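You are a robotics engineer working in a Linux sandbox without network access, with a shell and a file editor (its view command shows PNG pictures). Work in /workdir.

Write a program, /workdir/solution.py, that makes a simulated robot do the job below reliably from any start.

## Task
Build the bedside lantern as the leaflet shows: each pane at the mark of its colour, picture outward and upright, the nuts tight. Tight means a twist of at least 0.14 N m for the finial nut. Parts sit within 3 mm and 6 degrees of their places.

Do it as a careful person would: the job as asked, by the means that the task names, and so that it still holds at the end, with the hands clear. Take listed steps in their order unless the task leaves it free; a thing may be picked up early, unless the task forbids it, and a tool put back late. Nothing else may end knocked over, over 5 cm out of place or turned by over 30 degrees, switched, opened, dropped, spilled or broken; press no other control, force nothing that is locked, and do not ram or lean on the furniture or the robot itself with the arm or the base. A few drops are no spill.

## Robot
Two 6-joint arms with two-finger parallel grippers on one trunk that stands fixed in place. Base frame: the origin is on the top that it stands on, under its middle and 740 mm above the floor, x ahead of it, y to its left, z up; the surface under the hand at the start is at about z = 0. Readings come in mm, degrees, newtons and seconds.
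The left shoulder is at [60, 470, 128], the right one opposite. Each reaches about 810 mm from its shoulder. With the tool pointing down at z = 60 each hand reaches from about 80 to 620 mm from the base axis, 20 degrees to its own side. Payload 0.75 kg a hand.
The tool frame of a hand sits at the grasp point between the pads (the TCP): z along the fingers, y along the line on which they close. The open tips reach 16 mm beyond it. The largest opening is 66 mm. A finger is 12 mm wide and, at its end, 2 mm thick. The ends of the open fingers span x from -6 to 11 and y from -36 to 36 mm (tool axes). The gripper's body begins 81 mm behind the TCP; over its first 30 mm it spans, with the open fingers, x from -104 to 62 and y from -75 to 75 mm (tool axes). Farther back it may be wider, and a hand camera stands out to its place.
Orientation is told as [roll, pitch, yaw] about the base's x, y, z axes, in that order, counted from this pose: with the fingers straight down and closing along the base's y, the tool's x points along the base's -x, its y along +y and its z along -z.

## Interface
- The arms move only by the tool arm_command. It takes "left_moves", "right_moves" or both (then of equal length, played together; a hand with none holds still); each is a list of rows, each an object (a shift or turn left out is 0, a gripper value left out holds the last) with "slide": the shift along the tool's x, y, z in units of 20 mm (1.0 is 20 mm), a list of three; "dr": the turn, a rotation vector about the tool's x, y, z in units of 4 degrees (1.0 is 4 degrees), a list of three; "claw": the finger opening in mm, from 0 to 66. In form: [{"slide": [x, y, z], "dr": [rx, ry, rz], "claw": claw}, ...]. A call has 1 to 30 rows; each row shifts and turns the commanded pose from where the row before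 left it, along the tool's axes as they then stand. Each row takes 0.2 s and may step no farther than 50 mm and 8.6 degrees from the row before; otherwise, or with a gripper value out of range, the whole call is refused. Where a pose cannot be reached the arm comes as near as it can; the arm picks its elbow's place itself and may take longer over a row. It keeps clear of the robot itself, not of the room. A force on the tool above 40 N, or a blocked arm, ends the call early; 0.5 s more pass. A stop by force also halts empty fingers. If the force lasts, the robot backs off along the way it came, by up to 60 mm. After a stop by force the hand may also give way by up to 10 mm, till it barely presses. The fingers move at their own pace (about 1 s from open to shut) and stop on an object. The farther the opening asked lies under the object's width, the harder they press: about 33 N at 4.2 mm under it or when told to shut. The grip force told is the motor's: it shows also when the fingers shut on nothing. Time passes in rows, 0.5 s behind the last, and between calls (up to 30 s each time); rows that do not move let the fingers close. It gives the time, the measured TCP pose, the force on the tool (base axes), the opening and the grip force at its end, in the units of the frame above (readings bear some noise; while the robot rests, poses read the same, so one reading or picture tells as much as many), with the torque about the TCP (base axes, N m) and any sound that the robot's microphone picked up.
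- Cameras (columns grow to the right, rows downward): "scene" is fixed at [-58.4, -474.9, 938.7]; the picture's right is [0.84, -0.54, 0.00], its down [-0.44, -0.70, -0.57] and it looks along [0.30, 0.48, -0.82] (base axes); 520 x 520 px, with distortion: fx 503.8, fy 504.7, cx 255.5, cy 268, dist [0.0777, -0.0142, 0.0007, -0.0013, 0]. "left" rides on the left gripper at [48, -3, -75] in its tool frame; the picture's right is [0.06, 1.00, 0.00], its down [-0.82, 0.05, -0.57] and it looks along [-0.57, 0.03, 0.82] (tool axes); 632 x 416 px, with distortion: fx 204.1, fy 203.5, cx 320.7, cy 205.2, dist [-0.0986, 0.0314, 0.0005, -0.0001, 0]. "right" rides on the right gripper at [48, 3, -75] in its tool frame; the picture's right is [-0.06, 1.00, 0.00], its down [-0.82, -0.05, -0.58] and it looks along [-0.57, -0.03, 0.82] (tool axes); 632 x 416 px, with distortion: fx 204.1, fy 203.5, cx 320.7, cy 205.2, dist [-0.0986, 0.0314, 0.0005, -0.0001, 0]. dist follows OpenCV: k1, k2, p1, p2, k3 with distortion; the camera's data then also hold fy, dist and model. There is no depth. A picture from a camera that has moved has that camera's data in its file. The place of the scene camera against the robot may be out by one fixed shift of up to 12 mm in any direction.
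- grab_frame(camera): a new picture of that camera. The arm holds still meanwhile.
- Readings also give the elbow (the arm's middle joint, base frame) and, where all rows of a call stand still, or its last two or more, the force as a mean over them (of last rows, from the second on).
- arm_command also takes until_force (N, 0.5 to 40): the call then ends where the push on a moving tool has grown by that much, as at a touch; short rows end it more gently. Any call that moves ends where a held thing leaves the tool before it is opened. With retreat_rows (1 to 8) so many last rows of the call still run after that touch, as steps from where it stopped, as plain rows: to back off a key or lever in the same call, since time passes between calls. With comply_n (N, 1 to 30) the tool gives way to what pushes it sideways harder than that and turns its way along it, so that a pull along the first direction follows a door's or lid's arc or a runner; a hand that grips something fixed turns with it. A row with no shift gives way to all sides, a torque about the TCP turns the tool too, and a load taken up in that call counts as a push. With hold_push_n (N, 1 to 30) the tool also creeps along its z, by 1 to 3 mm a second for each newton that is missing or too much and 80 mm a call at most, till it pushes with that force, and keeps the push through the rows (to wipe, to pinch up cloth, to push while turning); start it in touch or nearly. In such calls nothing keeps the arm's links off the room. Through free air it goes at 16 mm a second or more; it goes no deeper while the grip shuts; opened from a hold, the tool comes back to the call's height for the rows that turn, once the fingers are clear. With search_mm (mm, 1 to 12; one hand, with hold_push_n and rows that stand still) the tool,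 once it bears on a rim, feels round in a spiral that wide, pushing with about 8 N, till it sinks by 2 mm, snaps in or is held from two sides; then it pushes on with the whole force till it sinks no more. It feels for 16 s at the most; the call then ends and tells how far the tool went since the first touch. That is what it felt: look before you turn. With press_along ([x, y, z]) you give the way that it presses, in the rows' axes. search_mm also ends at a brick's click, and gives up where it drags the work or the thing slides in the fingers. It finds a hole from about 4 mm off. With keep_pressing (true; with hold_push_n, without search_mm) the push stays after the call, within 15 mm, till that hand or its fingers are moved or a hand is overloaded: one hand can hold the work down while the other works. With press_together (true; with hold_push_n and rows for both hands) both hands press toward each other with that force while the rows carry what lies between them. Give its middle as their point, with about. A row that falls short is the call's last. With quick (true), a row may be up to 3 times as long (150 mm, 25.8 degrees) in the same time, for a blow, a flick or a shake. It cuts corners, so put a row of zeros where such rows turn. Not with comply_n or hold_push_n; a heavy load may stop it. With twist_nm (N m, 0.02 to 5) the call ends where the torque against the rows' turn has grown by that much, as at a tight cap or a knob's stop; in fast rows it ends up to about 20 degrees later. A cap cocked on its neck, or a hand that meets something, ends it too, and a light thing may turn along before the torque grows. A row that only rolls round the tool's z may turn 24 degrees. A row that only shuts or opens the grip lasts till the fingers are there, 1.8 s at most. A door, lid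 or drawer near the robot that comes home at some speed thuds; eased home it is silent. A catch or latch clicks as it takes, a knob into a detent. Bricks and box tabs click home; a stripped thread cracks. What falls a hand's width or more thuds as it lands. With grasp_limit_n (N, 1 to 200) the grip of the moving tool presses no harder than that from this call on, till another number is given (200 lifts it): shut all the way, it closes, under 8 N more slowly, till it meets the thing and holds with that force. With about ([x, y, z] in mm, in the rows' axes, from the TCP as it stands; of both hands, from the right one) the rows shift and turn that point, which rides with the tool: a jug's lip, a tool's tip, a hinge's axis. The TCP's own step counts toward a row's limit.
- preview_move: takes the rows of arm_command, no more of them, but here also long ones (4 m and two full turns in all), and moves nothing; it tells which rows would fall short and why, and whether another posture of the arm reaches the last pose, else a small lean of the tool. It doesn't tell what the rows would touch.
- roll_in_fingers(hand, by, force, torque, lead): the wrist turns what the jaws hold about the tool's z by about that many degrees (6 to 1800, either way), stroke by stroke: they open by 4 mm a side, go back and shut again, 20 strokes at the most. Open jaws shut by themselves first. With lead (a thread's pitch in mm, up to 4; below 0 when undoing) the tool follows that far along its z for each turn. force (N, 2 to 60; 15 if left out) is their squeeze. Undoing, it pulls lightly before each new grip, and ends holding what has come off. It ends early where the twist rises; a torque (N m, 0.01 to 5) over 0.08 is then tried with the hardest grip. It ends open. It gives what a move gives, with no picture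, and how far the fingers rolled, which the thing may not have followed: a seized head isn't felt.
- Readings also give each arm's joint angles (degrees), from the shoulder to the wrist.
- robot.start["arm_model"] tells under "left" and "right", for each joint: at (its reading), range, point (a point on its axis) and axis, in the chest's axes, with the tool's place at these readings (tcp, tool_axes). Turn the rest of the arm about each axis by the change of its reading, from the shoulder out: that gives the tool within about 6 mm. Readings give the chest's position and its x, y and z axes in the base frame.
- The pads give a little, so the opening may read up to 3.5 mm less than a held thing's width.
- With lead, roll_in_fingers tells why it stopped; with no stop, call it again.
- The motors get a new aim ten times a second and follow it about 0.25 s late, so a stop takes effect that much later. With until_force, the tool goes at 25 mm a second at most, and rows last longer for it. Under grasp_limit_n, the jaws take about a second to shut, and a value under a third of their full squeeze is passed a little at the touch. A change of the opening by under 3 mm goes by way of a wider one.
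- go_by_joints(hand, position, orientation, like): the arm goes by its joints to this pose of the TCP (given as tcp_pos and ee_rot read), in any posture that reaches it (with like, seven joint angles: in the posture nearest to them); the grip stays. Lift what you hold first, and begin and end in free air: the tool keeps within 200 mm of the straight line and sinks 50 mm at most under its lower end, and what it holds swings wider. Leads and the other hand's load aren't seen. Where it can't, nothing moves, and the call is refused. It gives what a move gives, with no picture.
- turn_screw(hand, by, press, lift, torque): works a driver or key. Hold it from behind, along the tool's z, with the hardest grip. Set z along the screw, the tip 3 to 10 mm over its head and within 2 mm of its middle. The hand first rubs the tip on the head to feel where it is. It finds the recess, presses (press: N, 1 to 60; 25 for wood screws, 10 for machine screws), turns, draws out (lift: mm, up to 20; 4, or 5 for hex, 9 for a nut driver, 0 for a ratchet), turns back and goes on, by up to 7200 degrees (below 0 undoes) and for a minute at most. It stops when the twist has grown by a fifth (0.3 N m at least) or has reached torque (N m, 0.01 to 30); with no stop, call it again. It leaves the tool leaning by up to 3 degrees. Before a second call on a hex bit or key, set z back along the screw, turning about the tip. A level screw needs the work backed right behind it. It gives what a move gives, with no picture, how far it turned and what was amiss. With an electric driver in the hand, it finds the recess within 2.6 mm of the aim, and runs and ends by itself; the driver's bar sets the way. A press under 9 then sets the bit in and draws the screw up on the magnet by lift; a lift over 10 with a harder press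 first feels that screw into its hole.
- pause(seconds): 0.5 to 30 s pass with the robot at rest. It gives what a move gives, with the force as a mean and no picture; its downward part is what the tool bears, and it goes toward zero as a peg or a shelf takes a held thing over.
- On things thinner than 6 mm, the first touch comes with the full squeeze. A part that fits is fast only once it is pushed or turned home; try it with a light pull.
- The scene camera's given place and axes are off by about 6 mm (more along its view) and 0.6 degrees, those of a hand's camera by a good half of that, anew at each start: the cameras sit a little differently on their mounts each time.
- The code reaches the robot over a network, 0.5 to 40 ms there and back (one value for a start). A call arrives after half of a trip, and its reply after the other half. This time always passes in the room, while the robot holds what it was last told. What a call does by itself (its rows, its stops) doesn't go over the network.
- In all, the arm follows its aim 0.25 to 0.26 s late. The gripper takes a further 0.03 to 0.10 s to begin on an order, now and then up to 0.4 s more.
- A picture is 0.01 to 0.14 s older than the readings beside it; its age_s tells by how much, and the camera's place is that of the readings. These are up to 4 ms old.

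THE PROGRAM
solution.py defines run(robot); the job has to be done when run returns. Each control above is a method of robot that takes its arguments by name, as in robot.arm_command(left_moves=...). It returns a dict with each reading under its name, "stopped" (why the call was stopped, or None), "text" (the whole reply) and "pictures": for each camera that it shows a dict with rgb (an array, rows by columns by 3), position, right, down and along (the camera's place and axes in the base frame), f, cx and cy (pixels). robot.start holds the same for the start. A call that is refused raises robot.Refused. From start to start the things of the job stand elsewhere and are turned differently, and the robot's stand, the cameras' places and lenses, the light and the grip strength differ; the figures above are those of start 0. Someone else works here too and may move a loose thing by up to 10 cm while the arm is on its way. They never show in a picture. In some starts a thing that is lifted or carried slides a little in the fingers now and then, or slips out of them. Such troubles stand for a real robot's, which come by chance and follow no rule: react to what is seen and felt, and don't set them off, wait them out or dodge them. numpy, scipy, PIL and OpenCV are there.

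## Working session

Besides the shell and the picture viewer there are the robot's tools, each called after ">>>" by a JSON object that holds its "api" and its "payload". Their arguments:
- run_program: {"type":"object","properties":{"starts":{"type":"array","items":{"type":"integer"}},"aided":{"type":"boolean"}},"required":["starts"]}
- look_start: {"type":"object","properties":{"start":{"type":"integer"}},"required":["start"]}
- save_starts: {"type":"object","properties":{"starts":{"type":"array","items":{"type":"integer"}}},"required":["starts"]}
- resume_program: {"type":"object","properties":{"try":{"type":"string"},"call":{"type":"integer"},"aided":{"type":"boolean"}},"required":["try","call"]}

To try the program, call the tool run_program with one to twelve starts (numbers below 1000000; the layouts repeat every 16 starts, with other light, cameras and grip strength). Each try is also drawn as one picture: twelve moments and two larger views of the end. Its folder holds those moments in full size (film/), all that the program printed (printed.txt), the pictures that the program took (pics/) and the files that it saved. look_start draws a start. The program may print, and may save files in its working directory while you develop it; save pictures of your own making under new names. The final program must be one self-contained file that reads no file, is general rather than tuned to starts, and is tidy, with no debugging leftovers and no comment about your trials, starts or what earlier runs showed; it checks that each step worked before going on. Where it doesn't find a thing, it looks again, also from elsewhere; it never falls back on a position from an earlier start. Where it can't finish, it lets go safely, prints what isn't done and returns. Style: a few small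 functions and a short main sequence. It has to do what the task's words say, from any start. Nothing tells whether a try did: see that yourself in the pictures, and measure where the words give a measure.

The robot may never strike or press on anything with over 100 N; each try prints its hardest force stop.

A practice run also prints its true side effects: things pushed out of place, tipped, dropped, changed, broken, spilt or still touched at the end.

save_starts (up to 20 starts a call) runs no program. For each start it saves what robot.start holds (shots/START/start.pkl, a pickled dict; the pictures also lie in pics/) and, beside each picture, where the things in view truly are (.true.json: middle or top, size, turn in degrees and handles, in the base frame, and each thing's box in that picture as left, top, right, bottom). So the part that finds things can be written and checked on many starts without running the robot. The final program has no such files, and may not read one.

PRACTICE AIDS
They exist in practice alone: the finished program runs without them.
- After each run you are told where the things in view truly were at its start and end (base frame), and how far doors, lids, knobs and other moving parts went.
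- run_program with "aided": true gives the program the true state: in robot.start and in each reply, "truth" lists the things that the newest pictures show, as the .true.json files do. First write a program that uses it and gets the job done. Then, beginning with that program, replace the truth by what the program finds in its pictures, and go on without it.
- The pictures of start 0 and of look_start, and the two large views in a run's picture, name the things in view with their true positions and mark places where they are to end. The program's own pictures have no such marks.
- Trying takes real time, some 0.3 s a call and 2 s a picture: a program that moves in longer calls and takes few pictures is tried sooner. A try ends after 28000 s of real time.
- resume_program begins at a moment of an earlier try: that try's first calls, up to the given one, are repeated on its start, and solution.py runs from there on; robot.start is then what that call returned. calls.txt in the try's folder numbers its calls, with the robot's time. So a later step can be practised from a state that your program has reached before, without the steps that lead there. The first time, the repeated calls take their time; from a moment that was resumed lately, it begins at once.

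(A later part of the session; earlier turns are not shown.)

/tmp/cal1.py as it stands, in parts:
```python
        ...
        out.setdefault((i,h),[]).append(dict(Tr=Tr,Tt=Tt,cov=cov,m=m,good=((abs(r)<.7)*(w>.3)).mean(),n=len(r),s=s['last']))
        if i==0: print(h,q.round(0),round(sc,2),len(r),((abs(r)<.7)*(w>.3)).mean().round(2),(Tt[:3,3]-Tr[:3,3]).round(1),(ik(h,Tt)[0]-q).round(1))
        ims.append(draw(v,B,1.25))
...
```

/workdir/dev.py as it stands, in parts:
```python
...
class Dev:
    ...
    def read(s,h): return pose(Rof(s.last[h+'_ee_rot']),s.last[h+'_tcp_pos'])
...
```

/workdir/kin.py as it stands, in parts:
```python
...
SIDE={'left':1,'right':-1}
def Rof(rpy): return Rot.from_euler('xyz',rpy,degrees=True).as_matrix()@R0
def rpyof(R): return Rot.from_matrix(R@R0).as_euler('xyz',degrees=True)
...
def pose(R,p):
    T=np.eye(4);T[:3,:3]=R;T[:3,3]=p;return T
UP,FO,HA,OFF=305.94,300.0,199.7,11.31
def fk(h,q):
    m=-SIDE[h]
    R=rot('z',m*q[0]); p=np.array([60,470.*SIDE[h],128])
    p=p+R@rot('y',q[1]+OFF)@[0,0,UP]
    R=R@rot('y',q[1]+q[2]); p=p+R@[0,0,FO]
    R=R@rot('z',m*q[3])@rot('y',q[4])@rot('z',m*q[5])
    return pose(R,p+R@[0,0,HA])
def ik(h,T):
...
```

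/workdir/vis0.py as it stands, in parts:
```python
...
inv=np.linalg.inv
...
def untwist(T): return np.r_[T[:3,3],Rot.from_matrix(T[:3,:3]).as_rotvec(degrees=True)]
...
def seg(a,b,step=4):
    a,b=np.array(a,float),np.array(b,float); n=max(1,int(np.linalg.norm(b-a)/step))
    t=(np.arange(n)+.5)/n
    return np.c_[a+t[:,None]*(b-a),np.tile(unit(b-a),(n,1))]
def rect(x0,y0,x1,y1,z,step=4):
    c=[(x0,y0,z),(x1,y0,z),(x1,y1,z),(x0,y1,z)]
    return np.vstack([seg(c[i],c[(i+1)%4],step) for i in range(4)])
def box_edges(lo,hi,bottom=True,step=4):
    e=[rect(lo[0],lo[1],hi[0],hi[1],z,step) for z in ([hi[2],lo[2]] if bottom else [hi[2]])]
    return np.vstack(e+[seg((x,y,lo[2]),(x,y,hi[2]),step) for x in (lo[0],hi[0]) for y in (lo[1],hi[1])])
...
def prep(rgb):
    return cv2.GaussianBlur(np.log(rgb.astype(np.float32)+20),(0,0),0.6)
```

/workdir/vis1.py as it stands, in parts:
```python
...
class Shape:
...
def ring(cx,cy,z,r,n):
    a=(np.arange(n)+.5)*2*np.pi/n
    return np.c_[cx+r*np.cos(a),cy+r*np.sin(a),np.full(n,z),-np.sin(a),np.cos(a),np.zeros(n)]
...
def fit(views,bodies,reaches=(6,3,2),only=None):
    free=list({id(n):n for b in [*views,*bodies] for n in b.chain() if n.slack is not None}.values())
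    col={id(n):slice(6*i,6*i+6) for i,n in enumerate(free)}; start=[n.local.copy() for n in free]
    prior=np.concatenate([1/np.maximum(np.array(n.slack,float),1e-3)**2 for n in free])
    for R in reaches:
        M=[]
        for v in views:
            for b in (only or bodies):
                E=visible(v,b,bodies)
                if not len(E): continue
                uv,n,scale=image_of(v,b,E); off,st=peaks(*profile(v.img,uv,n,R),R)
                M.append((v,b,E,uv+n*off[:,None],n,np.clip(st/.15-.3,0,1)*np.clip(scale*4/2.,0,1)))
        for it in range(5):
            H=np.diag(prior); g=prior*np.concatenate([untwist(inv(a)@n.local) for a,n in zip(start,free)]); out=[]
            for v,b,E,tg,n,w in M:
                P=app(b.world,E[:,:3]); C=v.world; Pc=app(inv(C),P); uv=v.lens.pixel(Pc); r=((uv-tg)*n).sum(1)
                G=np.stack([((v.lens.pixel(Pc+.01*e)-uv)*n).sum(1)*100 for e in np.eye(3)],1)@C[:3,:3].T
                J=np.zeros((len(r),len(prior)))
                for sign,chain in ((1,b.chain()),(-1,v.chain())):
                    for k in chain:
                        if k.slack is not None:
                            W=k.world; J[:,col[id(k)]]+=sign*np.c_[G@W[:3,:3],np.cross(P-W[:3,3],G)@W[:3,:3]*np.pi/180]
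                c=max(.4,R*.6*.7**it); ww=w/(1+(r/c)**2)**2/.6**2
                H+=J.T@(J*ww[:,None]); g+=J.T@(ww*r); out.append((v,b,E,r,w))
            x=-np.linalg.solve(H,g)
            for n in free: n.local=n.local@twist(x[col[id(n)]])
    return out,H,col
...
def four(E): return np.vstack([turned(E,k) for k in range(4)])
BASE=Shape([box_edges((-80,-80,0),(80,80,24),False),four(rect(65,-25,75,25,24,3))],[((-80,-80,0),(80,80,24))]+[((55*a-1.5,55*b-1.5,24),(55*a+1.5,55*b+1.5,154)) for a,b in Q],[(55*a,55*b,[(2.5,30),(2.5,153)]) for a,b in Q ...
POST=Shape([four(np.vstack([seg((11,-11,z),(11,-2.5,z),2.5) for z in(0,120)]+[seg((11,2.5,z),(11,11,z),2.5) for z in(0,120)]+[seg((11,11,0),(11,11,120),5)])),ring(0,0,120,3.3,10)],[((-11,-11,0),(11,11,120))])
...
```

View /tmp/a.png

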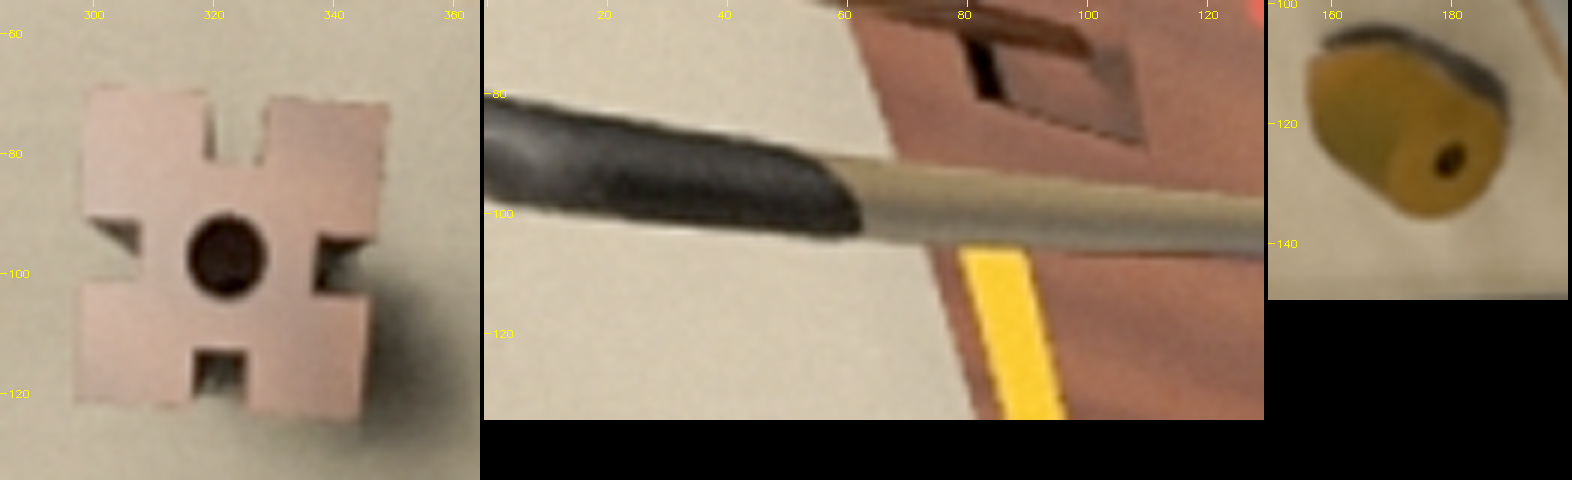

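```bash
cd /workdir
python3 - <<'E'
s=open('/workdir/vis1.py').read()
a=s.index('BASE=Shape')
s=s[:a]+'''BASE=Shape([box_edges((-80,-80,0),(80,80,22),False),four(rect(64.9,-25.4,74.9,25.4,22,3)),four(ring(55,55,154,2.1,4))],[((-80,-80,0),(80,80,22))]+[((55*a-1.4,55*b-1.4,22),(55*a+1.4,55*b+1.4,154)) for a,b in Q],[(55*a,55*b,[(2.1,30),(2.1,153)]) for a,b in Q])
POST=Shape([four(np.vstack([seg((11,-11,z),(11,-2,z),2.5) for z in(120,)]+[seg((11,2,z),(11,11,z),2.5) for z in(120,)]+[seg((11,11,0),(11,11,120),5)])),ring(0,0,120,2.7,10)],[((-11,-11,0),(11,11,120))])
PANE=Shape([box_edges((-1.5,-48,0),(1.5,48,115),False)],[((-1.5,-48,0),(1.5,48,115))])
FRAME=Shape([box_edges((-75,-75,0),(75,75,8),False),rect(-34,-34,34,34,8),four(ring(55,55,8,2.8,8))],[((-75,-75,0),(75,-34,8)),((-75,34,0),(75,75,8)),((-75,-35,0),(-34,35,8)),((34,-35,0),(75,35,8))])
BOARD=Shape([rect(-169,-389.4,169,389.4,6.6,8)])
'''
open('/workdir/vis1.py','w').write(s)
E
sed -i 's/+20),(0,0),0.6)/+40),(0,0),0.6)/' vis0.py; sed -i 's/if i==0: print/if i==-1: print/' /tmp/cal1.py; sed -i 's#st/.15-.3#st/.12-.3#' vis1.py
export OMP_NUM_THREADS=1; python3 /tmp/cal1.py 3 5 6 & python3 /tmp/cal1.py 0 9 12; wait
cat > /tmp/err.py <<'E'
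import sys;sys.path.insert(0,'/workdir')
from vis1 import *
import pickle
from scipy.optimize import least_squares
np.set_printoptions(suppress=True,linewidth=200,precision=2)
D={}
for i in (0,3,5,6,9,12): D.update(pickle.load(open(f'/tmp/cal{i}.pkl','rb')))
def jac(h,q):
    T=fk(h,q); return np.stack([untwist(inv(T)@fk(h,q+e*1e-3))*1e3 for e in np.eye(6)],1)
def feats(h,d,model):
    q=ik(h,d['Tr'])[0]; J=jac(h,q); R=d['Tr'][:3,:3]; F=[]
    if 'q' in model: F.append(J)
    if 't' in model: F.append(np.eye(6))
    if 'w' in model: F.append(np.block([[R.T,0*R],[0*R,R.T]]))
    if 'g' in model:
        a=np.radians(q[1]+OFF);b=np.radians(q[1]+q[2]); z=d['Tr'][:3,2]; g=R.T@[0,0,-1.]; m=np.r_[0,0,0,np.cross([0,0,1],g)]
        hz=np.array([np.cos(np.radians(-SIDE[h]*q[0])),np.sin(np.radians(-SIDE[h]*q[0])),0])@z
        F.append(np.c_[J[:,1]*(np.sin(a)+.6*np.sin(b)+.15*hz),J[:,2]*(np.sin(b)+.25*hz),J[:,4]*(J[3:,4]@m[3:]),J[:,3]*(J[3:,3]@m[3:])])
    if 's' in model:
        F.append(J*np.sin(np.radians(q)));F.append(J*np.cos(np.radians(q)))
    if 'r' in model:
        W=np.block([[R.T,0*R],[0*R,R.T]]); p=(d['Tr'][:3,3]-[300,0,250])/100; F+= [W*x for x in p]
    return np.hstack(F)
if __name__=='__main__':
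  for model in ('q','t','w','tw','qt','qw','qtw','qtg','qtwg','qts','twr'):
    out=[]
    for (i,h),L in D.items():
        L=[d for d in L if d['good']>.5]
        A=np.array([feats(h,d,model) for d in L]); y=np.array([untwist(inv(d['Tr'])@d['Tt']) for d in L]); w=np.array([1,1,1,4,4,4.]); res=[]
        for k in range(len(L)):
            m=np.arange(len(L))!=k; a=(A[m]*w[:,None]).reshape(-1,A.shape[2]); x=np.linalg.solve(a.T@a+.01*np.eye(a.shape[1]),a.T@(y[m]*w).ravel()); res.append(y[k]-A[k]@x)
        res=np.array(res); out.append([np.median(np.linalg.norm(res[:,:3],axis=1)),np.median(np.linalg.norm(res[:,3:],axis=1))])
        if model=='qt': print(i,h,len(L),'mean',y.mean(0),'sd',y.std(0),'fit',x)
    print(model,np.array(out).T.round(2).tolist())
E
python3 /tmp/err.py
```

```text
q [[0.96, 0.88, 3.0, 1.36, 1.75, 3.86, 2.38, 2.59, 2.0, 1.23, 2.18, 1.98], [0.31, 0.23, 0.64, 0.24, 0.18, 0.33, 0.24, 0.33, 0.46, 0.29, 0.5, 0.34]]
t [[2.36, 2.05, 4.4, 2.43, 2.9, 5.0, 4.39, 7.02, 3.67, 2.04, 3.43, 4.79], [0.87, 0.96, 1.99, 0.77, 0.95, 1.9, 2.55, 4.63, 1.14, 0.86, 1.89, 2.71]]
w [[1.59, 1.74, 2.99, 2.38, 2.52, 4.31, 3.25, 6.55, 2.33, 2.18, 2.68, 4.48], [0.59, 1.16, 1.04, 0.45, 1.08, 1.51, 1.4, 2.02, 0.78, 0.75, 1.05, 2.08]]
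tw [[1.67, 1.58, 2.81, 2.41, 2.25, 4.47, 2.99, 6.41, 1.88, 2.03, 2.93, 4.67], [0.54, 0.52, 0.87, 0.37, 0.4, 1.05, 1.26, 1.59, 0.49, 0.41, 0.98, 1.06]]
0 left 26 mean [-0.76 -0.81  0.65  0.18 -1.23  0.27] sd [1.93 1.86 1.11 0.76 0.67 0.28] fit [-0.25 -0.3   0.65  1.16 -1.04 -0.26  0.32 -0.19 -0.44  0.03 -0.42  0.26]
0 right 26 mean [ 0.05 -0.58 -1.49 -0.18  0.94  2.24] sd [1.26 1.53 1.24 0.9  0.42 0.34] fit [ 0.29  0.52 -0.83 -1.14  1.16  1.32 -0.9  -0.03 -0.98 -0.24 -0.02  1.32]
3 left 26 mean [ 2.84  3.09 -3.51  1.89  0.27  0.38] sd [2.83 3.55 1.83 1.08 1.81 0.78] fit [-1.4  -0.06 -0.18  2.42  1.65 -0.9   0.03  2.87 -1.27  0.6  -0.27  0.9 ]
3 right 26 mean [-0.08  0.79 -0.74 -0.54 -0.05  1.47] sd [1.6  1.17 1.37 0.31 0.66 0.27] fit [-0.4   0.26  0.17  1.03 -0.09  0.46 -0.53  0.32 -3.    0.02 -0.25  0.46]
5 left 26 mean [-0.74 -1.62 -1.51  0.24 -0.98  2.52] sd [2.59 1.64 1.   0.71 0.93 0.36] fit [-0.26 -0.11 -0.01  1.47 -0.11 -1.33  1.26 -0.83 -0.61  0.01 -0.18  1.33]
5 right 26 mean [-6.44  4.25 -3.7   0.52 -2.64  4.77] sd [2.51 5.24 1.47 1.92 0.77 0.5 ] fit [-0.   -0.37  0.27  1.94 -2.37  2.29  0.96  4.44 -2.74  0.17 -0.31  2.29]
6 left 26 mean [-3.16 -2.97 -3.12  0.53 -2.94  0.09] sd [3.28 3.52 1.24 2.16 1.66 0.64] fit [-0.86 -0.79  0.8   3.37 -1.81 -0.41  1.59 -1.6  -1.35  0.11 -0.31  0.41]
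6 right 25 mean [-0.48 -0.89  1.2   2.22  2.7  -3.02] sd [5.75 3.62 3.54 2.63 4.   1.45] fit [ 2.44  0.84 -1.07 -6.09  0.19 -0.41 -1.94  1.85 -0.62  0.18  0.09 -0.41]
9 left 26 mean [ 1.27  3.85  0.33  0.12  0.86 -0.4 ] sd [2.85 2.84 0.86 1.11 0.57 0.28] fit [-0.12  0.31 -0.45 -0.88  1.56  0.18 -1.32  2.02  0.58  0.48 -0.19 -0.18]
9 right 26 mean [-0.14  0.58 -0.57 -0.44  0.09 -0.88] sd [1.2  0.95 1.46 0.48 0.64 0.21] fit [-0.4   0.44 -0.13  0.9   0.41 -0.71 -0.69  0.28 -2.5   0.04 -0.38 -0.71]
12 left 26 mean [ 1.73 -0.64 -3.69  1.64 -1.42 -3.97] sd [1.93 3.16 1.89 1.06 1.97 0.66] fit [-1.46 -0.15 -0.04  2.81  1.24  1.32  0.7   1.77 -1.38  0.4  -0.3  -1.32]
12 right 18 mean [-1.13  2.87 -3.86 -1.59 -1.78 -2.1 ] sd [3.11 2.69 2.41 2.11 2.13 1.09] fit [-1.49 -0.15  0.05  4.02 -0.09 -1.77  0.54  0.64 -2.43  0.18 -0.24 -1.77]
qt [[0.81, 0.83, 1.85, 0.97, 1.14, 1.85, 1.3, 1.79, 1.35, 0.84, 1.36, 1.35], [0.13, 0.18, 0.33, 0.17, 0.15, 0.19, 0.16, 0.19, 0.17, 0.15, 0.29, 0.21]]
qw [[0.81, 0.99, 1.06, 1.14, 0.72, 0.84, 0.56, 1.37, 0.56, 1.18, 0.8, 1.14], [0.27, 0.18, 0.19, 0.16, 0.11, 0.14, 0.15, 0.19, 0.19, 0.16, 0.24, 0.22]]
qtw [[0.66, 0.84, 1.03, 0.92, 0.65, 0.88, 0.54, 1.26, 0.6, 0.85, 0.79, 1.06], [0.15, 0.18, 0.2, 0.16, 0.11, 0.13, 0.12, 0.19, 0.1, 0.15, 0.19, 0.24]]
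qtg [[0.88, 0.88, 1.89, 0.95, 0.97, 1.32, 1.14, 1.69, 1.04, 0.83, 1.3, 1.33], [0.13, 0.19, 0.29, 0.14, 0.18, 0.21, 0.18, 0.17, 0.2, 0.13, 0.27, 0.24]]
qtwg [[0.79, 0.88, 0.98, 0.88, 0.65, 0.77, 0.54, 1.37, 0.57, 0.79, 0.79, 0.95], [0.14, 0.17, 0.19, 0.16, 0.1, 0.14, 0.12, 0.2, 0.12, 0.14, 0.19, 0.18]]
qts [[0.88, 0.82, 1.89, 1.14, 0.84, 1.68, 0.88, 1.75, 0.96, 1.08, 1.17, 1.45], [0.14, 0.18, 0.3, 0.16, 0.16, 0.25, 0.21, 0.23, 0.2, 0.14, 0.28, 0.27]]
twr [[1.28, 1.29, 2.02, 1.77, 1.25, 2.33, 2.51, 4.9, 1.1, 1.43, 1.94, 3.57], [0.32, 0.41, 0.38, 0.25, 0.18, 0.57, 0.51, 0.89, 0.27, 0.32, 0.46, 0.63]]
```

```bash
cd /workdir
cat > /tmp/err2.py <<'E'
import sys;sys.path.insert(0,'/tmp')
from err import *
X=[]
for (i,h),L in D.items():
    L=[d for d in L if d['good']>.55]
    sg=np.r_[[2.]*6,[1,1,1,.3,.3,.3],[3,3,3,.3,.3,.3]]
    A=np.array([feats(h,d,'qtw') for d in L]); y=np.array([untwist(inv(d['Tr'])@d['Tt']) for d in L]); w=np.array([1,1,1,5,5,5.])
    a=(A*w[:,None]).reshape(-1,18); x=np.linalg.solve(a.T@a+np.diag(1/sg**2),a.T@(y*w).ravel()); X.append(x); r=y-A@x
    print(i,h[0],x,'| res',1.48*np.median(abs(r),0))
print(np.mean(X,0),np.std(X,0))
for i in (0,3,6):
  G=pickle.load(open(f'runs/006_start{i}/log.pkl','rb'))
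  for h in SIDE:
    L=[g for g in G if g['h']==h]; e=np.array([(g['q1']-g['qm']) for g in L]); dq=np.array([g['q1']-g['q0'] for g in L])
    print(i,h,'lag+',np.array([np.median(e[dq[:,j]>3,j]) for j in range(6)]),'lag-',np.array([np.median(e[dq[:,j]<-3,j]) for j in range(6)]),'sd',np.array([np.std((e*np.sign(dq))[abs(dq[:,j])>3,j]) for j in range(6)]))
L=[g for g in G if g['h']=='left']
for g in sorted(L,key=lambda g:g['q1'][1]): print(g['q1'].round(0),(g['q1']-g['q0']).round(0),g['q1']-g['qm'])
E
python3 /tmp/err2.py
```

```text
0 l [-0.36 -0.15  0.57  1.3  -1.09 -0.48 -0.1   0.22 -0.01  0.15 -0.39  0.01 -1.14  0.84  0.85  0.05 -0.24 -0.1 ] | res [0.27 0.5  0.71 0.13 0.06 0.03]
0 r [ 0.34  0.42 -0.72 -1.22  1.13  2.67 -0.45  0.42 -0.5  -0.1   0.02  0.06  0.8   0.5   0.6   0.09  0.16  0.09] | res [0.58 0.45 0.56 0.08 0.13 0.07]
3 l [-0.58 -0.21 -0.02  2.12  1.54 -0.94  0.28 -0.2  -0.48 -0.01 -0.19  0.02  6.64  3.11  0.7  -0.33  0.55 -0.23] | res [0.41 0.65 1.03 0.16 0.1  0.1 ]
3 r [-0.35  0.34  0.36  1.17 -0.26  1.03 -0.29  0.56 -0.91 -0.13 -0.12  0.02  0.57 -1.19  3.52  0.04 -0.39  0.02] | res [0.52 0.37 0.65 0.09 0.12 0.04]
5 l [-0.33  0.28 -0.49  1.53  0.03 -2.69  0.17  0.01 -0.67  0.14 -0.11  0.06 -2.1   2.06 -0.42 -0.09 -0.19  0.07] | res [0.39 0.38 0.46 0.06 0.06 0.05]
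5 r [-0.5   0.27 -0.29  1.86 -2.4   3.99 -0.29  0.79 -0.79 -0.03 -0.13  0.09 -8.22 -2.23  1.92  0.26  0.04 -0.03] | res [0.58 0.44 0.5  0.11 0.07 0.08]
6 l [-0.96 -0.37  0.25  3.19 -1.75 -1.03  0.31 -0.29 -0.42  0.09 -0.21  0.02 -3.5   2.48  0.34 -0.18  0.23  0.1 ] | res [0.36 0.28 0.43 0.09 0.08 0.04]
6 r [ 1.92  0.78 -0.8  -5.87  0.02 -1.09 -0.85  0.49 -0.56 -0.11 -0.05 -0.02 -3.15  2.93  1.42 -0.3  -0.38  0.15] | res [0.95 0.85 0.68 0.15 0.15 0.12]
9 l [ 0.28 -0.07 -0.24 -1.01  1.63  0.72 -0.1   0.25  0.17  0.18 -0.24 -0.02  4.88 -0.73 -1.22 -0.03  0.33 -0.06] | res [0.15 0.4  0.57 0.09 0.07 0.05]
9 r [-0.29  0.52 -0.03  1.04  0.36 -1.14 -0.43  0.87 -1.14 -0.04 -0.25 -0.03  1.29 -1.08  2.28  0.08 -0.36  0.08] | res [0.51 0.43 0.7  0.09 0.11 0.05]
12 l [-0.92 -0.15 -0.17  2.69  1.33  3.18  0.23  0.26 -0.89  0.18 -0.22 -0.07  3.86  2.24 -0.23 -0.12  0.2  -0.13] | res [0.38 0.49 0.52 0.05 0.17 0.07]
12 r [-1.26  0.33 -0.13  3.99 -0.27 -3.11 -0.29  0.59 -1.02  0.2  -0.13 -0.07 -0.1  -3.58  3.1   0.22 -0.1   0.17] | res [0.48 0.48 0.72 0.08 0.14 0.05]
[-0.25  0.17 -0.14  0.9   0.02  0.09 -0.15  0.33 -0.6   0.04 -0.17  0.01 -0.01  0.45  1.07 -0.02 -0.01  0.01] [0.79 0.33 0.39 2.5  1.24 2.16 0.34 0.35 0.37 0.12 0.1  0.05 3.88 2.1  1.37 0.18 0.3  0.12]
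0 left lag+ [0.1  0.25 0.36 0.25 0.14 0.34] lag- [ 0.01 -0.56 -0.49 -0.21 -0.6  -0.32] sd [0.26 0.53 0.52 0.3  0.45 0.28]
0 right lag+ [ 0.03  1.05  0.05 -0.01  0.5   0.18] lag- [ 0.25  0.02 -1.35 -0.1  -0.13 -0.25] sd [0.47 0.65 0.98 0.44 0.52 0.53]
3 left lag+ [-0.26  0.37  0.65  0.47  0.35 -0.03] lag- [-0.07 -0.66 -0.79 -0.04 -0.51 -0.47] sd [0.49 0.45 0.64 0.52 0.36 0.46]
3 right lag+ [-0.05  0.58 -0.1  -0.14  0.29  0.22] lag- [ 0.42 -0.15 -0.49 -0.01 -0.29  0.04] sd [0.38 0.39 0.45 0.26 0.38 0.39]
6 left lag+ [-0.19  0.4   0.36  0.38  0.25  0.11] lag- [ 0.18 -0.75 -0.47  0.24 -0.18 -0.25] sd [0.21 0.39 0.37 0.41 0.26 0.27]
6 right lag+ [-0.18  0.65 -0.05 -0.11  0.35  0.11] lag- [ 0.33 -0.31 -0.64  0.01 -0.23 -0.21] sd [0.56 0.39 0.45 0.49 0.29 0.61]
[ 72. -31. 104.  -5.  96.  -9.] [ 58. -26.  13. -40.  -4.  70.] [-0.54 -0.06 -0.12  0.32  0.38 -0.51]
[ 40. -31. 115.  10.  94. -12.] [ 23. -26.  29. -11.   6.  81.] [ 0.1  -0.02  0.1   0.04  0.58  0.26]
[ 75. -31. 109.  -6.  94. -14.] [ 19. -26.  15.   0.  15.  29.] [-0.22  0.11  0.31  0.54  0.04  0.11]
[ 27. -30. 108.  31.  84. -69.] [-13. -21.   5.  24.   0.   4.] [ 0.34 -0.37  0.56  0.32  0.03  0.52]
[ 32. -25. 109.   7.  93. -56.] [-31. -23.  11.  -6.  13. -73.] [ 0.05 -0.19  0.02 -0.04  0.68  0.01]
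[ 16. -20. 105.  -0.  96. -14.] [-25. -29.  26.   0.   2. -55.] [ 0.29 -0.17  0.18 -0.34  0.11  0.15]
[ 16. -20. 105.  -0.  96. -14.] [-64. -14.   3.   4.  36. -47.] [ 0.18 -0.81  0.61 -0.24  0.35  0.16]
[ 20. -13. 105.  23.  78. -88.] [-12.  12.  -4.  16. -15. -32.] [-0.09  0.59 -0.73  0.35 -0.32 -0.27]
[ 40.  -8. 103.   8.  84. -73.] [-22. -23.  50.  19. -24.  -4.] [-0.17 -0.75  0.5   0.28 -0.13 -0.26]
[ 81.  -6. 101.  -4.  59.  33.] [ 24. -23.  35.  -9. -30.  81.] [-0.23 -0.79 -0.13  0.65  0.09 -0.21]
[ 55.  -5.  94.  -6.  79. -44.] [ -32.  -15.   17.   13.  -12. -106.] [-0.14 -0.79  0.39  0.45  0.03 -0.1 ]
[ 18.  -5.  86.  20.  88. -93.] [-20. -21.  21.  -4. -16.  -8.] [ 0.33 -0.62  0.33 -0.59 -0.32  0.11]
[ 14.  -5.  91.  35. 100. -79.] [-13.  25. -17.   4.  16. -10.] [ 0.22  0.7  -1.01  0.06  0.36  0.21]
[ 57.  -5.  90.   2.  80. -54.] [-18. -15.  28.  11. -36. -74.] [-0.34 -0.79  0.57  0.74 -0.37 -0.25]
[62. -2. 98. 13. 81. 17.] [-12.  28. -11.  19. -14.  31.] [-0.07  0.56 -0.62  0.82 -0.23  0.36]
[ 47.   2.  89.  28.  86. -64.] [ 31.  23. -16.  28. -10. -50.] [-0.16  0.27 -0.46  0.56 -0.03 -0.49]
[ 56.   7.  78.  15.  94. -43.] [-17.  37. -26.  20.  -3. -33.] [-0.06  0.48 -0.27  0.62 -0.53 -0.43]
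[80.  8. 72.  0. 89. 52.] [ 52. -12.  11.  -9. -12. 136.] [-0.49 -1.08  0.5   0.61 -0.54  0.05]
[ 50.   9.  78.  17.  88. -55.] [ 10.  40. -36.   7.  -6. -43.] [-0.1   0.29 -0.4   0.63 -0.11 -0.42]
[ 87.  10.  76. -19.  91.  63.] [ 40.   8. -12. -47.   5. 127.] [-0.15  0.22 -0.76  0.24  0.25  0.11]
[ 76.  11.  62.  -9. 116.  20.] [ 26.   2. -16. -26.  28.  75.] [-0.23  0.1  -0.23  0.4   0.19  0.02]
[ 38.  12.  76.   6.  98. -67.] [ -42.    4.    4.    5.    9. -120.] [ 0.22  0.46  0.65  0.22  0.02 -0.33]
[ 62.  15.  53. -11. 108. -69.] [  4.  19. -37. -13.  28. -16.] [-0.08  0.02 -0.28  0.15  0.18 -0.13]
[ 37.  16.  64.  25. 104. -86.] [ -1.   4. -11.  19.   6. -19.] [-0.16 -0.08  0.26  0.41 -0.25 -0.25]
[ 56.  17.  67.   5.  90. -48.] [ 29.  -3.  20. -15. -21.  55.] [-0.07 -1.25  0.9   0.11 -0.66  0.54]
[ 28.  20.  61.  10. 101. -84.] [-25. -12.  13.  -1.  12.  21.] [ 0.37 -1.2   0.08 -0.06  0.41  0.51]
[  27.   20.   47.   20.  111. -102.] [-29.  14. -31.   5.  17. -60.] [ 0.23  1.13 -1.52 -0.02  0.42 -0.25]
[  53.   32.   48.   10.   88. -105.] [ 34.  45. -57. -12.  10. -17.] [-0.41  0.34 -0.49  0.26 -0.07 -0.63]
```

```bash
cd /workdir; cat > solution.py <<'E'
import sys,os; sys.path.insert(0,'/workdir')
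from dev import *
np.set_printoptions(suppress=True,linewidth=200,precision=2)
def run(robot):
    Qs=[{'left':[45,0,90,0,85,0],'right':[60,30,50,10,70,20]},{'left':[62,28,45,15,80,-30],'right':[30,-15,110,-10,60,40]}]
    log=[]
    for Q in Qs:
        cur={}
        for h in SIDE:
            T=fk(h,Q[h]); rpy=rpyof(T[:3,:3])
            r=robot.go_by_joints(hand=h,position=list(T[:3,3]),orientation=list(rpy),like=list(np.insert(Q[h],2,0).astype(float))); cur[h]=T
            print(r['clock'],r[h+'_joint angles'])
        def play(seq,tag):
            kw={}
            for h in SIDE:
                rows=[]
                for dq in seq:
                    T=fk(h,np.array(Q[h])+dq); d=np.linalg.inv(cur[h])@T; cur[h]=T
                    rows.append(dict(slide=list(d[:3,3]/20),dr=list(Rot.from_matrix(d[:3,:3]).as_rotvec(degrees=True)/4)))
                kw[h+'_moves']=rows
            r=robot.arm_command(**kw)
            log.append((tag,np.zeros(6)+seq[-1],{h:(ik(h,pose(Rof(r[h+'_ee_rot']),r[h+'_tcp_pos']))[0]-Q[h],r[h+'_contact_force'],r[h+'_moment']) for h in SIDE}))
        for x in np.r_[np.arange(0,2.41,.2),np.arange(2.2,-2.41,-.2),np.arange(-2.2,.01,.2)]: play([x],'ramp')
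        for amp in (1.5,3):
          for rep in (1,2):
            for x in (0,.3,.6,.3,-.3):
                play([x+amp*(-1)**k*(1-k/8) for k in range(9) for _ in range(rep)],f'dither {amp} {rep}')
        play([3],'step');play([0],'step');play([0],'wait');play([0]*10,'wait');play([0]*25,'wait')
    pickle.dump(log,open('log.pkl','wb'))
E
cat > /tmp/pl.py <<'E'
import pickle,sys,numpy as np,cv2
np.set_printoptions(suppress=True,linewidth=200,precision=2)
L=pickle.load(open(sys.argv[1],'rb'));n=len(L)//2
im=np.full((4*200,6*240,3),255,np.uint8)
for k,(P,h) in enumerate([(L[:n],'left'),(L[:n],'right'),(L[n:],'left'),(L[n:],'right')]):
    R=[l for l in P if l[0]=='ramp']
    for j in range(6):
        o=np.array([120+240*j,100+200*k]);cv2.line(im,tuple(o+[-100,0]),tuple(o+[100,0]),(200,200,200));cv2.line(im,tuple(o+[0,-90]),tuple(o+[0,90]),(200,200,200))
        for y in(-1,1):cv2.line(im,tuple(o+[-100,60*y]),tuple(o+[100,60*y]),(230,230,230))
        pts=np.int32([o+[l[1][j]*40,-(l[1][j]-l[2][h][0][j])*60] for l in R]);cv2.polylines(im,[pts],False,(0,0,200))
    if k in(0,1):
      for l in P:
        if l[0]!='ramp':print(h,l[0],l[1][0],l[1]-l[2][h][0])
cv2.imwrite('/tmp/a.png',im)
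E
```

```text
(no output)
```

>>> {"api": "run_program", "payload": {"starts": [3]}}

```text
start 3: the program crashed; ended at 40 s after 52 calls; force stops 0; side effects: none; picture: runs/007_start3/film.png
truly, at the start (base frame, mm): lantern base middle [325.0, 0.0, 86.0], turned -90.0 degrees; battery candle middle [89.0, 22.0, 29.0], turned 42.0 degrees; corner post middle [225.0, 140.0, 69.0], turned -90.0 degrees; corner post middle [225.0, 206.0, 69.0], turned -90.0 degrees; corner post middle [225.0, 272.0, 69.0], turned -90.0 degrees; corner post middle [225.0, 338.0, 69.0], turned -90.0 degrees; lantern pane middle [443.0, 305.0, 67.0], turned -90.0 degrees; lantern pane middle [323.0, 170.0, 67.0], turned -90.0 degrees; lantern pane middle [323.0, 305.0, 67.0], turned -90.0 degrees; lantern pane middle [443.0, 170.0, 67.0], turned -90.0 degrees; top frame middle [410.0, -205.0, 25.0], turned -90.0 degrees; lantern roof middle [526.0, -431.0, 22.0], turned -60.0 degrees; finial nut middle [301.0, -251.0, 21.0], turned -34.0 degrees; finial nut middle [329.0, -373.0, 21.0], turned 90.0 degrees; finial nut middle [411.0, -335.0, 21.0], turned 90.0 degrees; finial nut middle [535.0, -275.0, 12.0], turned -44.0 degrees
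truly, at the end (base frame, mm): lantern base middle [325.0, 0.0, 86.0], turned -90.0 degrees; battery candle middle [89.0, 22.0, 29.0], turned 42.0 degrees; corner post middle [225.0, 140.0, 69.0], turned -90.0 degrees; corner post middle [225.0, 206.0, 69.0], turned -90.0 degrees; corner post middle [225.0, 272.0, 69.0], turned -90.0 degrees; corner post middle [225.0, 338.0, 69.0], turned -90.0 degrees; lantern pane middle [443.0, 305.0, 67.0], turned -90.0 degrees; lantern pane middle [323.0, 170.0, 67.0], turned -90.0 degrees; lantern pane middle [323.0, 305.0, 67.0], turned -90.0 degrees; lantern pane middle [443.0, 170.0, 67.0], turned -90.0 degrees; top frame middle [410.0, -205.0, 25.0], turned -90.0 degrees; lantern roof middle [526.0, -431.0, 22.0], turned -60.0 degrees; finial nut middle [301.0, -251.0, 21.0], turned -34.0 degrees; finial nut middle [329.0, -373.0, 21.0], turned 90.0 degrees; finial nut middle [411.0, -335.0, 21.0], turned 90.0 degrees; finial nut middle [535.0, -275.0, 12.0], turned -44.0 degrees
1.3 [44.9, 1.6, 0.0, 89.7, -0.1, 85.6, 0.2]
2.7 [60.2, 30.3, 0.0, 51.0, 9.7, 70.2, 20.0]
Traceback (most recent call last):
  File "solution.py", line 27, in run
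    play([x+amp*(-1)**k*(1-k/8) for k in range(9) for _ in range(rep)],f'dither {amp} {rep}')
    ~~~~^^^^^^^^^^^^^^^^^^^^^^^^^^^^^^^^^^^^^^^^^^^^^^^^^^^^^^^^^^^^^^^^^^^^^^^^^^^^^^^^^^^^^
  File "solution.py", line 21, in play
    r=robot.arm_command(**kw)
Refused: row 2 steps farther than a row can; nothing moved
```

```bash
cd /workdir; python3 /tmp/pl.py $(ls -d runs/* | tail -1)/log.pkl
```

```text
Traceback (most recent call last):
  File "/tmp/pl.py", line 3, in <module>
    L=pickle.load(open(sys.argv[1],'rb'));n=len(L)//2
                  ~~~~^^^^^^^^^^^^^^^^^^
FileNotFoundError: [Errno 2] No such file or directory: 'runs/007_start3/log.pkl'
```

View /tmp/a.png

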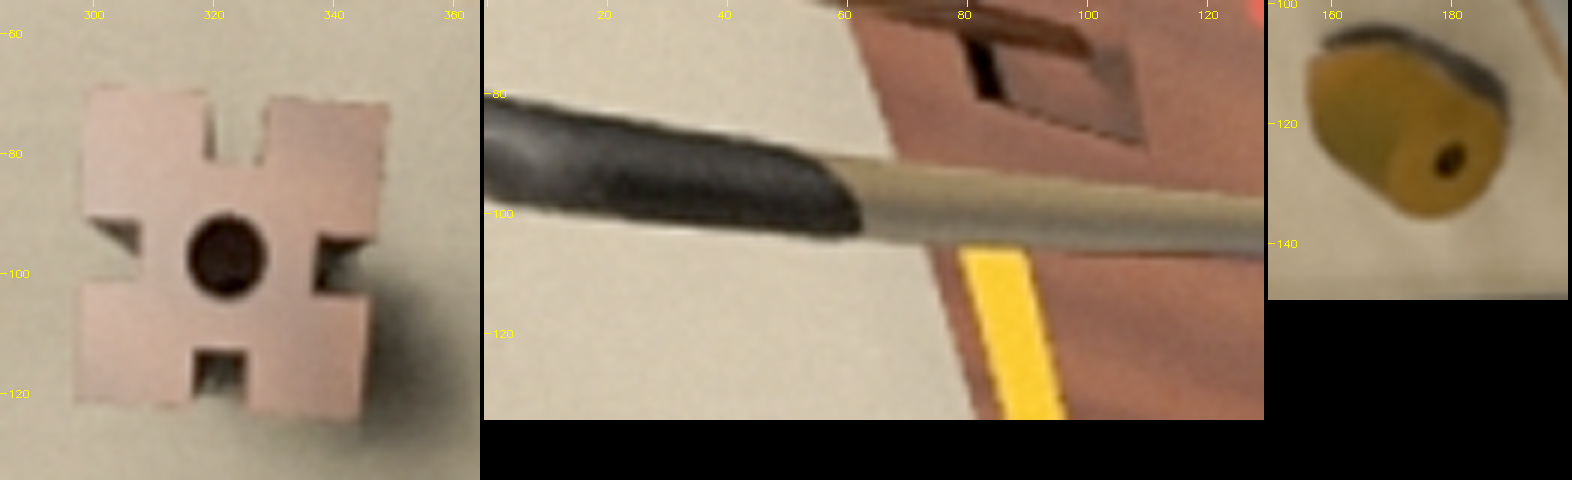

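```bash
cd /workdir; sed -i 's/for amp in (1.5,3)/for amp in (1.2,)/; s/play(\[3\]/play([2]/' solution.py; rm /tmp/a.png
```

```text
(no output)
```

>>> {"api": "run_program", "payload": {"starts": [3], "aided": true}}

```text
start 3: the program crashed; ended at 40 s after 52 calls; force stops 0; side effects: none; picture: runs/008_start3/film.png
truly, at the start (base frame, mm): lantern base middle [325.0, 0.0, 86.0], turned -90.0 degrees; battery candle middle [89.0, 22.0, 29.0], turned 42.0 degrees; corner post middle [225.0, 140.0, 69.0], turned -90.0 degrees; corner post middle [225.0, 206.0, 69.0], turned -90.0 degrees; corner post middle [225.0, 272.0, 69.0], turned -90.0 degrees; corner post middle [225.0, 338.0, 69.0], turned -90.0 degrees; lantern pane middle [443.0, 305.0, 67.0], turned -90.0 degrees; lantern pane middle [323.0, 170.0, 67.0], turned -90.0 degrees; lantern pane middle [323.0, 305.0, 67.0], turned -90.0 degrees; lantern pane middle [443.0, 170.0, 67.0], turned -90.0 degrees; top frame middle [410.0, -205.0, 25.0], turned -90.0 degrees; lantern roof middle [526.0, -431.0, 22.0], turned -60.0 degrees; finial nut middle [301.0, -251.0, 21.0], turned -34.0 degrees; finial nut middle [329.0, -373.0, 21.0], turned 90.0 degrees; finial nut middle [411.0, -335.0, 21.0], turned 90.0 degrees; finial nut middle [535.0, -275.0, 12.0], turned -44.0 degrees
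truly, at the end (base frame, mm): lantern base middle [325.0, 0.0, 86.0], turned -90.0 degrees; battery candle middle [89.0, 22.0, 29.0], turned 42.0 degrees; corner post middle [225.0, 140.0, 69.0], turned -90.0 degrees; corner post middle [225.0, 206.0, 69.0], turned -90.0 degrees; corner post middle [225.0, 272.0, 69.0], turned -90.0 degrees; corner post middle [225.0, 338.0, 69.0], turned -90.0 degrees; lantern pane middle [443.0, 305.0, 67.0], turned -90.0 degrees; lantern pane middle [323.0, 170.0, 67.0], turned -90.0 degrees; lantern pane middle [323.0, 305.0, 67.0], turned -90.0 degrees; lantern pane middle [443.0, 170.0, 67.0], turned -90.0 degrees; top frame middle [410.0, -205.0, 25.0], turned -90.0 degrees; lantern roof middle [526.0, -431.0, 22.0], turned -60.0 degrees; finial nut middle [301.0, -251.0, 21.0], turned -34.0 degrees; finial nut middle [329.0, -373.0, 21.0], turned 90.0 degrees; finial nut middle [411.0, -335.0, 21.0], turned 90.0 degrees; finial nut middle [535.0, -275.0, 12.0], turned -44.0 degrees
1.2 [44.9, 1.5, 0.0, 89.9, -0.2, 85.4, 0.4]
2.7 [60.2, 30.5, 0.0, 50.7, 9.6, 70.6, 20.5]
Traceback (most recent call last):
  File "solution.py", line 27, in run
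    play([x+amp*(-1)**k*(1-k/8) for k in range(9) for _ in range(rep)],f'dither {amp} {rep}')
    ~~~~^^^^^^^^^^^^^^^^^^^^^^^^^^^^^^^^^^^^^^^^^^^^^^^^^^^^^^^^^^^^^^^^^^^^^^^^^^^^^^^^^^^^^
  File "solution.py", line 21, in play
    r=robot.arm_command(**kw)
Refused: row 2 steps farther than a row can; nothing moved
```

```bash
cd /workdir; python3 /tmp/pl.py $(ls -d runs/* | tail -1)/log.pkl
```

```text
Traceback (most recent call last):
  File "/tmp/pl.py", line 3, in <module>
    L=pickle.load(open(sys.argv[1],'rb'));n=len(L)//2
                  ~~~~^^^^^^^^^^^^^^^^^^
FileNotFoundError: [Errno 2] No such file or directory: 'runs/008_start3/log.pkl'
```

View /tmp/a.png

```text
The path /tmp/a.png does not exist. Please provide a valid path.
```

```bash
cd /workdir; sed -i 's/r=robot.arm_command(\*\*kw)/r=robot.arm_command(quick=tag!="ramp",**kw)/' solution.py
```

```text
(no output)
```

>>> {"api": "run_program", "payload": {"starts": [3], "aided": true}}

```text
start 3: the program crashed; ended at 82 s after 67 calls; force stops 0; side effects: none; picture: runs/009_start3/film.png
truly, at the start (base frame, mm): lantern base middle [325.0, 0.0, 86.0], turned -90.0 degrees; battery candle middle [89.0, 22.0, 29.0], turned 42.0 degrees; corner post middle [225.0, 140.0, 69.0], turned -90.0 degrees; corner post middle [225.0, 206.0, 69.0], turned -90.0 degrees; corner post middle [225.0, 272.0, 69.0], turned -90.0 degrees; corner post middle [225.0, 338.0, 69.0], turned -90.0 degrees; lantern pane middle [443.0, 305.0, 67.0], turned -90.0 degrees; lantern pane middle [323.0, 170.0, 67.0], turned -90.0 degrees; lantern pane middle [323.0, 305.0, 67.0], turned -90.0 degrees; lantern pane middle [443.0, 170.0, 67.0], turned -90.0 degrees; top frame middle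 [410.0, -205.0, 25.0], turned -90.0 degrees; lantern roof middle [526.0, -431.0, 22.0], turned -60.0 degrees; finial nut middle [301.0, -251.0, 21.0], turned -34.0 degrees; finial nut middle [329.0, -373.0, 21.0], turned 90.0 degrees; finial nut middle [411.0, -335.0, 21.0], turned 90.0 degrees; finial nut middle [535.0, -275.0, 12.0], turned -44.0 degrees
truly, at the end (base frame, mm): lantern base middle [325.0, 0.0, 86.0], turned -90.0 degrees; battery candle middle [89.0, 22.0, 29.0], turned 42.0 degrees; corner post middle [225.0, 140.0, 69.0], turned -90.0 degrees; corner post middle [225.0, 206.0, 69.0], turned -90.0 degrees; corner post middle [225.0, 272.0, 69.0], turned -90.0 degrees; corner post middle [225.0, 338.0, 69.0], turned -90.0 degrees; lantern pane middle [443.0, 305.0, 67.0], turned -90.0 degrees; lantern pane middle [323.0, 170.0, 67.0], turned -90.0 degrees; lantern pane middle [323.0, 305.0, 67.0], turned -90.0 degrees; lantern pane middle [443.0, 170.0, 67.0], turned -90.0 degrees; top frame middle [410.0, -205.0, 25.0], turned -90.0 degrees; lantern roof middle [526.0, -431.0, 22.0], turned -60.0 degrees; finial nut middle [301.0, -251.0, 21.0], turned -34.0 degrees; finial nut middle [329.0, -373.0, 21.0], turned 90.0 degrees; finial nut middle [411.0, -335.0, 21.0], turned 90.0 degrees; finial nut middle [535.0, -275.0, 12.0], turned -44.0 degrees
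1.3 [45.0, 1.6, 0.0, 89.8, -0.1, 85.4, 0.4]
2.7 [60.1, 30.4, 0.0, 50.9, 9.9, 70.3, 20.1]
Traceback (most recent call last):
  File "solution.py", line 11, in run
    r=robot.go_by_joints(hand=h,position=list(T[:3,3]),orientation=list(rpy),like=list(np.insert(Q[h],2,0).astype(float))); cur[h]=T
Refused: it found no way there; nothing moved
```

```bash
cd /workdir; python3 /tmp/pl.py $(ls -d runs/* | tail -1)/log.pkl
```

```text
Traceback (most recent call last):
  File "/tmp/pl.py", line 3, in <module>
    L=pickle.load(open(sys.argv[1],'rb'));n=len(L)//2
                  ~~~~^^^^^^^^^^^^^^^^^^
FileNotFoundError: [Errno 2] No such file or directory: 'runs/009_start3/log.pkl'
```

View /tmp/a.png

```text
The path /tmp/a.png does not exist. Please provide a valid path.
```

```bash
cd /workdir; sed -i "0,/for h in SIDE:/s//for h in ('right','left'):/" solution.py; grep -n "for h in" solution.py
```

```text
9:        for h in ('right','left'):
15:            for h in SIDE:
22:            log.append((tag,np.zeros(6)+seq[-1],{h:(ik(h,pose(Rof(r[h+'_ee_rot']),r[h+'_tcp_pos']))[0]-Q[h],r[h+'_contact_force'],r[h+'_moment']) for h in SIDE}))
```

>>> {"api": "run_program", "payload": {"starts": [3], "aided": true}}

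```text
start 3: the program ran to its end; ended at 167 s after 132 calls; force stops 0; side effects: none; picture: runs/010_start3/film.png
truly, at the start (base frame, mm): lantern base middle [325.0, 0.0, 86.0], turned -90.0 degrees; battery candle middle [89.0, 22.0, 29.0], turned 42.0 degrees; corner post middle [225.0, 140.0, 69.0], turned -90.0 degrees; corner post middle [225.0, 206.0, 69.0], turned -90.0 degrees; corner post middle [225.0, 272.0, 69.0], turned -90.0 degrees; corner post middle [225.0, 338.0, 69.0], turned -90.0 degrees; lantern pane middle [443.0, 305.0, 67.0], turned -90.0 degrees; lantern pane middle [323.0, 170.0, 67.0], turned -90.0 degrees; lantern pane middle [323.0, 305.0, 67.0], turned -90.0 degrees; lantern pane middle [443.0, 170.0, 67.0], turned -90.0 degrees; top frame middle [410.0, -205.0, 25.0], turned -90.0 degrees; lantern roof middle [526.0, -431.0, 22.0], turned -60.0 degrees; finial nut middle [301.0, -251.0, 21.0], turned -34.0 degrees; finial nut middle [329.0, -373.0, 21.0], turned 90.0 degrees; finial nut middle [411.0, -335.0, 21.0], turned 90.0 degrees; finial nut middle [535.0, -275.0, 12.0], turned -44.0 degrees
truly, at the end (base frame, mm): lantern base middle [325.0, 0.0, 86.0], turned -90.0 degrees; battery candle middle [89.0, 22.0, 29.0], turned 42.0 degrees; corner post middle [225.0, 140.0, 69.0], turned -90.0 degrees; corner post middle [225.0, 206.0, 69.0], turned -90.0 degrees; corner post middle [225.0, 272.0, 69.0], turned -90.0 degrees; corner post middle [225.0, 338.0, 69.0], turned -90.0 degrees; lantern pane middle [443.0, 305.0, 67.0], turned -90.0 degrees; lantern pane middle [323.0, 170.0, 67.0], turned -90.0 degrees; lantern pane middle [323.0, 305.0, 67.0], turned -90.0 degrees; lantern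 pane middle [443.0, 170.0, 67.0], turned -90.0 degrees; top frame middle [410.0, -205.0, 25.0], turned -90.0 degrees; lantern roof middle [526.0, -431.0, 22.0], turned -60.0 degrees; finial nut middle [301.0, -251.0, 21.0], turned -34.0 degrees; finial nut middle [329.0, -373.0, 21.0], turned 90.0 degrees; finial nut middle [411.0, -335.0, 21.0], turned 90.0 degrees; finial nut middle [535.0, -275.0, 12.0], turned -44.0 degrees
1.5 [60.2, 30.4, 0.0, 50.9, 9.8, 70.6, 20.1]
2.7 [45.0, 1.6, 0.0, 89.9, -0.1, 85.2, 0.3]
84.9 [30.1, -13.8, 0.0, 109.9, -9.6, 60.5, 39.6]
86.5 [62.0, 28.7, 0.0, 45.3, 14.7, 80.6, -30.0]
```

```bash
cd /workdir; python3 /tmp/pl.py $(ls -d runs/* | tail -1)/log.pkl
```

```text
left dither 1.2 1 0.0 [-0.24 -0.36 -1.09  0.12  0.05 -0.35]
left dither 1.2 1 0.3 [-0.07 -0.66 -0.6   0.01  0.45  0.06]
left dither 1.2 1 0.6 [ 0.27 -0.67 -1.09  0.1   0.06  0.4 ]
left dither 1.2 1 0.3 [-0.02 -0.45 -1.27  0.01  0.32  0.1 ]
left dither 1.2 1 -0.3 [ 0.19 -0.95 -0.71  0.17 -0.04  0.05]
left dither 1.2 2 0.0 [-0.1  -0.64 -0.43  0.1   0.17 -0.  ]
left dither 1.2 2 0.3 [-0.09 -0.9  -0.43  0.21 -0.07  0.02]
left dither 1.2 2 0.6 [-0.11  0.   -1.37  0.02  0.37  0.04]
left dither 1.2 2 0.3 [-0.15  0.02 -1.53  0.02  0.21 -0.02]
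left dither 1.2 2 -0.3 [-0.3  -0.74 -0.53  0.09  0.07 -0.24]
left step 2.0 [ 0.03 -0.16  0.12  0.36 -0.    0.02]
left step 0.0 [-0.49 -0.89 -1.23 -0.18 -0.68 -0.58]
left wait 0.0 [-0.49 -0.87 -1.09 -0.07 -0.44 -0.59]
left wait 0.0 [-0.5  -0.84 -0.98 -0.07 -0.48 -0.6 ]
left wait 0.0 [-0.49 -0.67 -0.92 -0.07 -0.4  -0.59]
right dither 1.2 1 0.0 [-0.01 -0.87 -0.92  0.13  0.12 -0.07]
right dither 1.2 1 0.3 [ 0.05 -1.03 -0.74  0.08  0.04 -0.06]
right dither 1.2 1 0.6 [-0.01 -1.74  0.65  0.2  -0.56 -0.08]
right dither 1.2 1 0.3 [-0.08 -1.99  0.61  0.26 -0.65 -0.41]
right dither 1.2 1 -0.3 [ 0.16 -1.62 -0.25 -0.01 -0.04 -0.  ]
right dither 1.2 2 0.0 [ 0.05 -1.88 -0.25  0.07 -0.29  0.19]
right dither 1.2 2 0.3 [ 0.22 -0.93 -1.05 -0.01 -0.15  0.22]
right dither 1.2 2 0.6 [ 0.05 -1.9  -0.3   0.21 -0.25  0.01]
right dither 1.2 2 0.3 [ 0.14 -1.01 -0.4   0.03 -0.12  0.04]
right dither 1.2 2 -0.3 [-0.19 -1.55  0.5   0.26 -0.47 -0.21]
right step 2.0 [ 0.06 -0.81  1.04  0.29 -0.52  0.43]
right step 0.0 [ 0.33 -2.81  0.92 -0.31 -1.59 -0.14]
right wait 0.0 [ 0.3  -2.75  0.98 -0.22 -1.53 -0.15]
right wait 0.0 [ 0.31 -2.73  1.11 -0.24 -1.52 -0.21]
right wait 0.0 [ 0.29 -2.63  1.36 -0.2  -1.57 -0.2 ]
```

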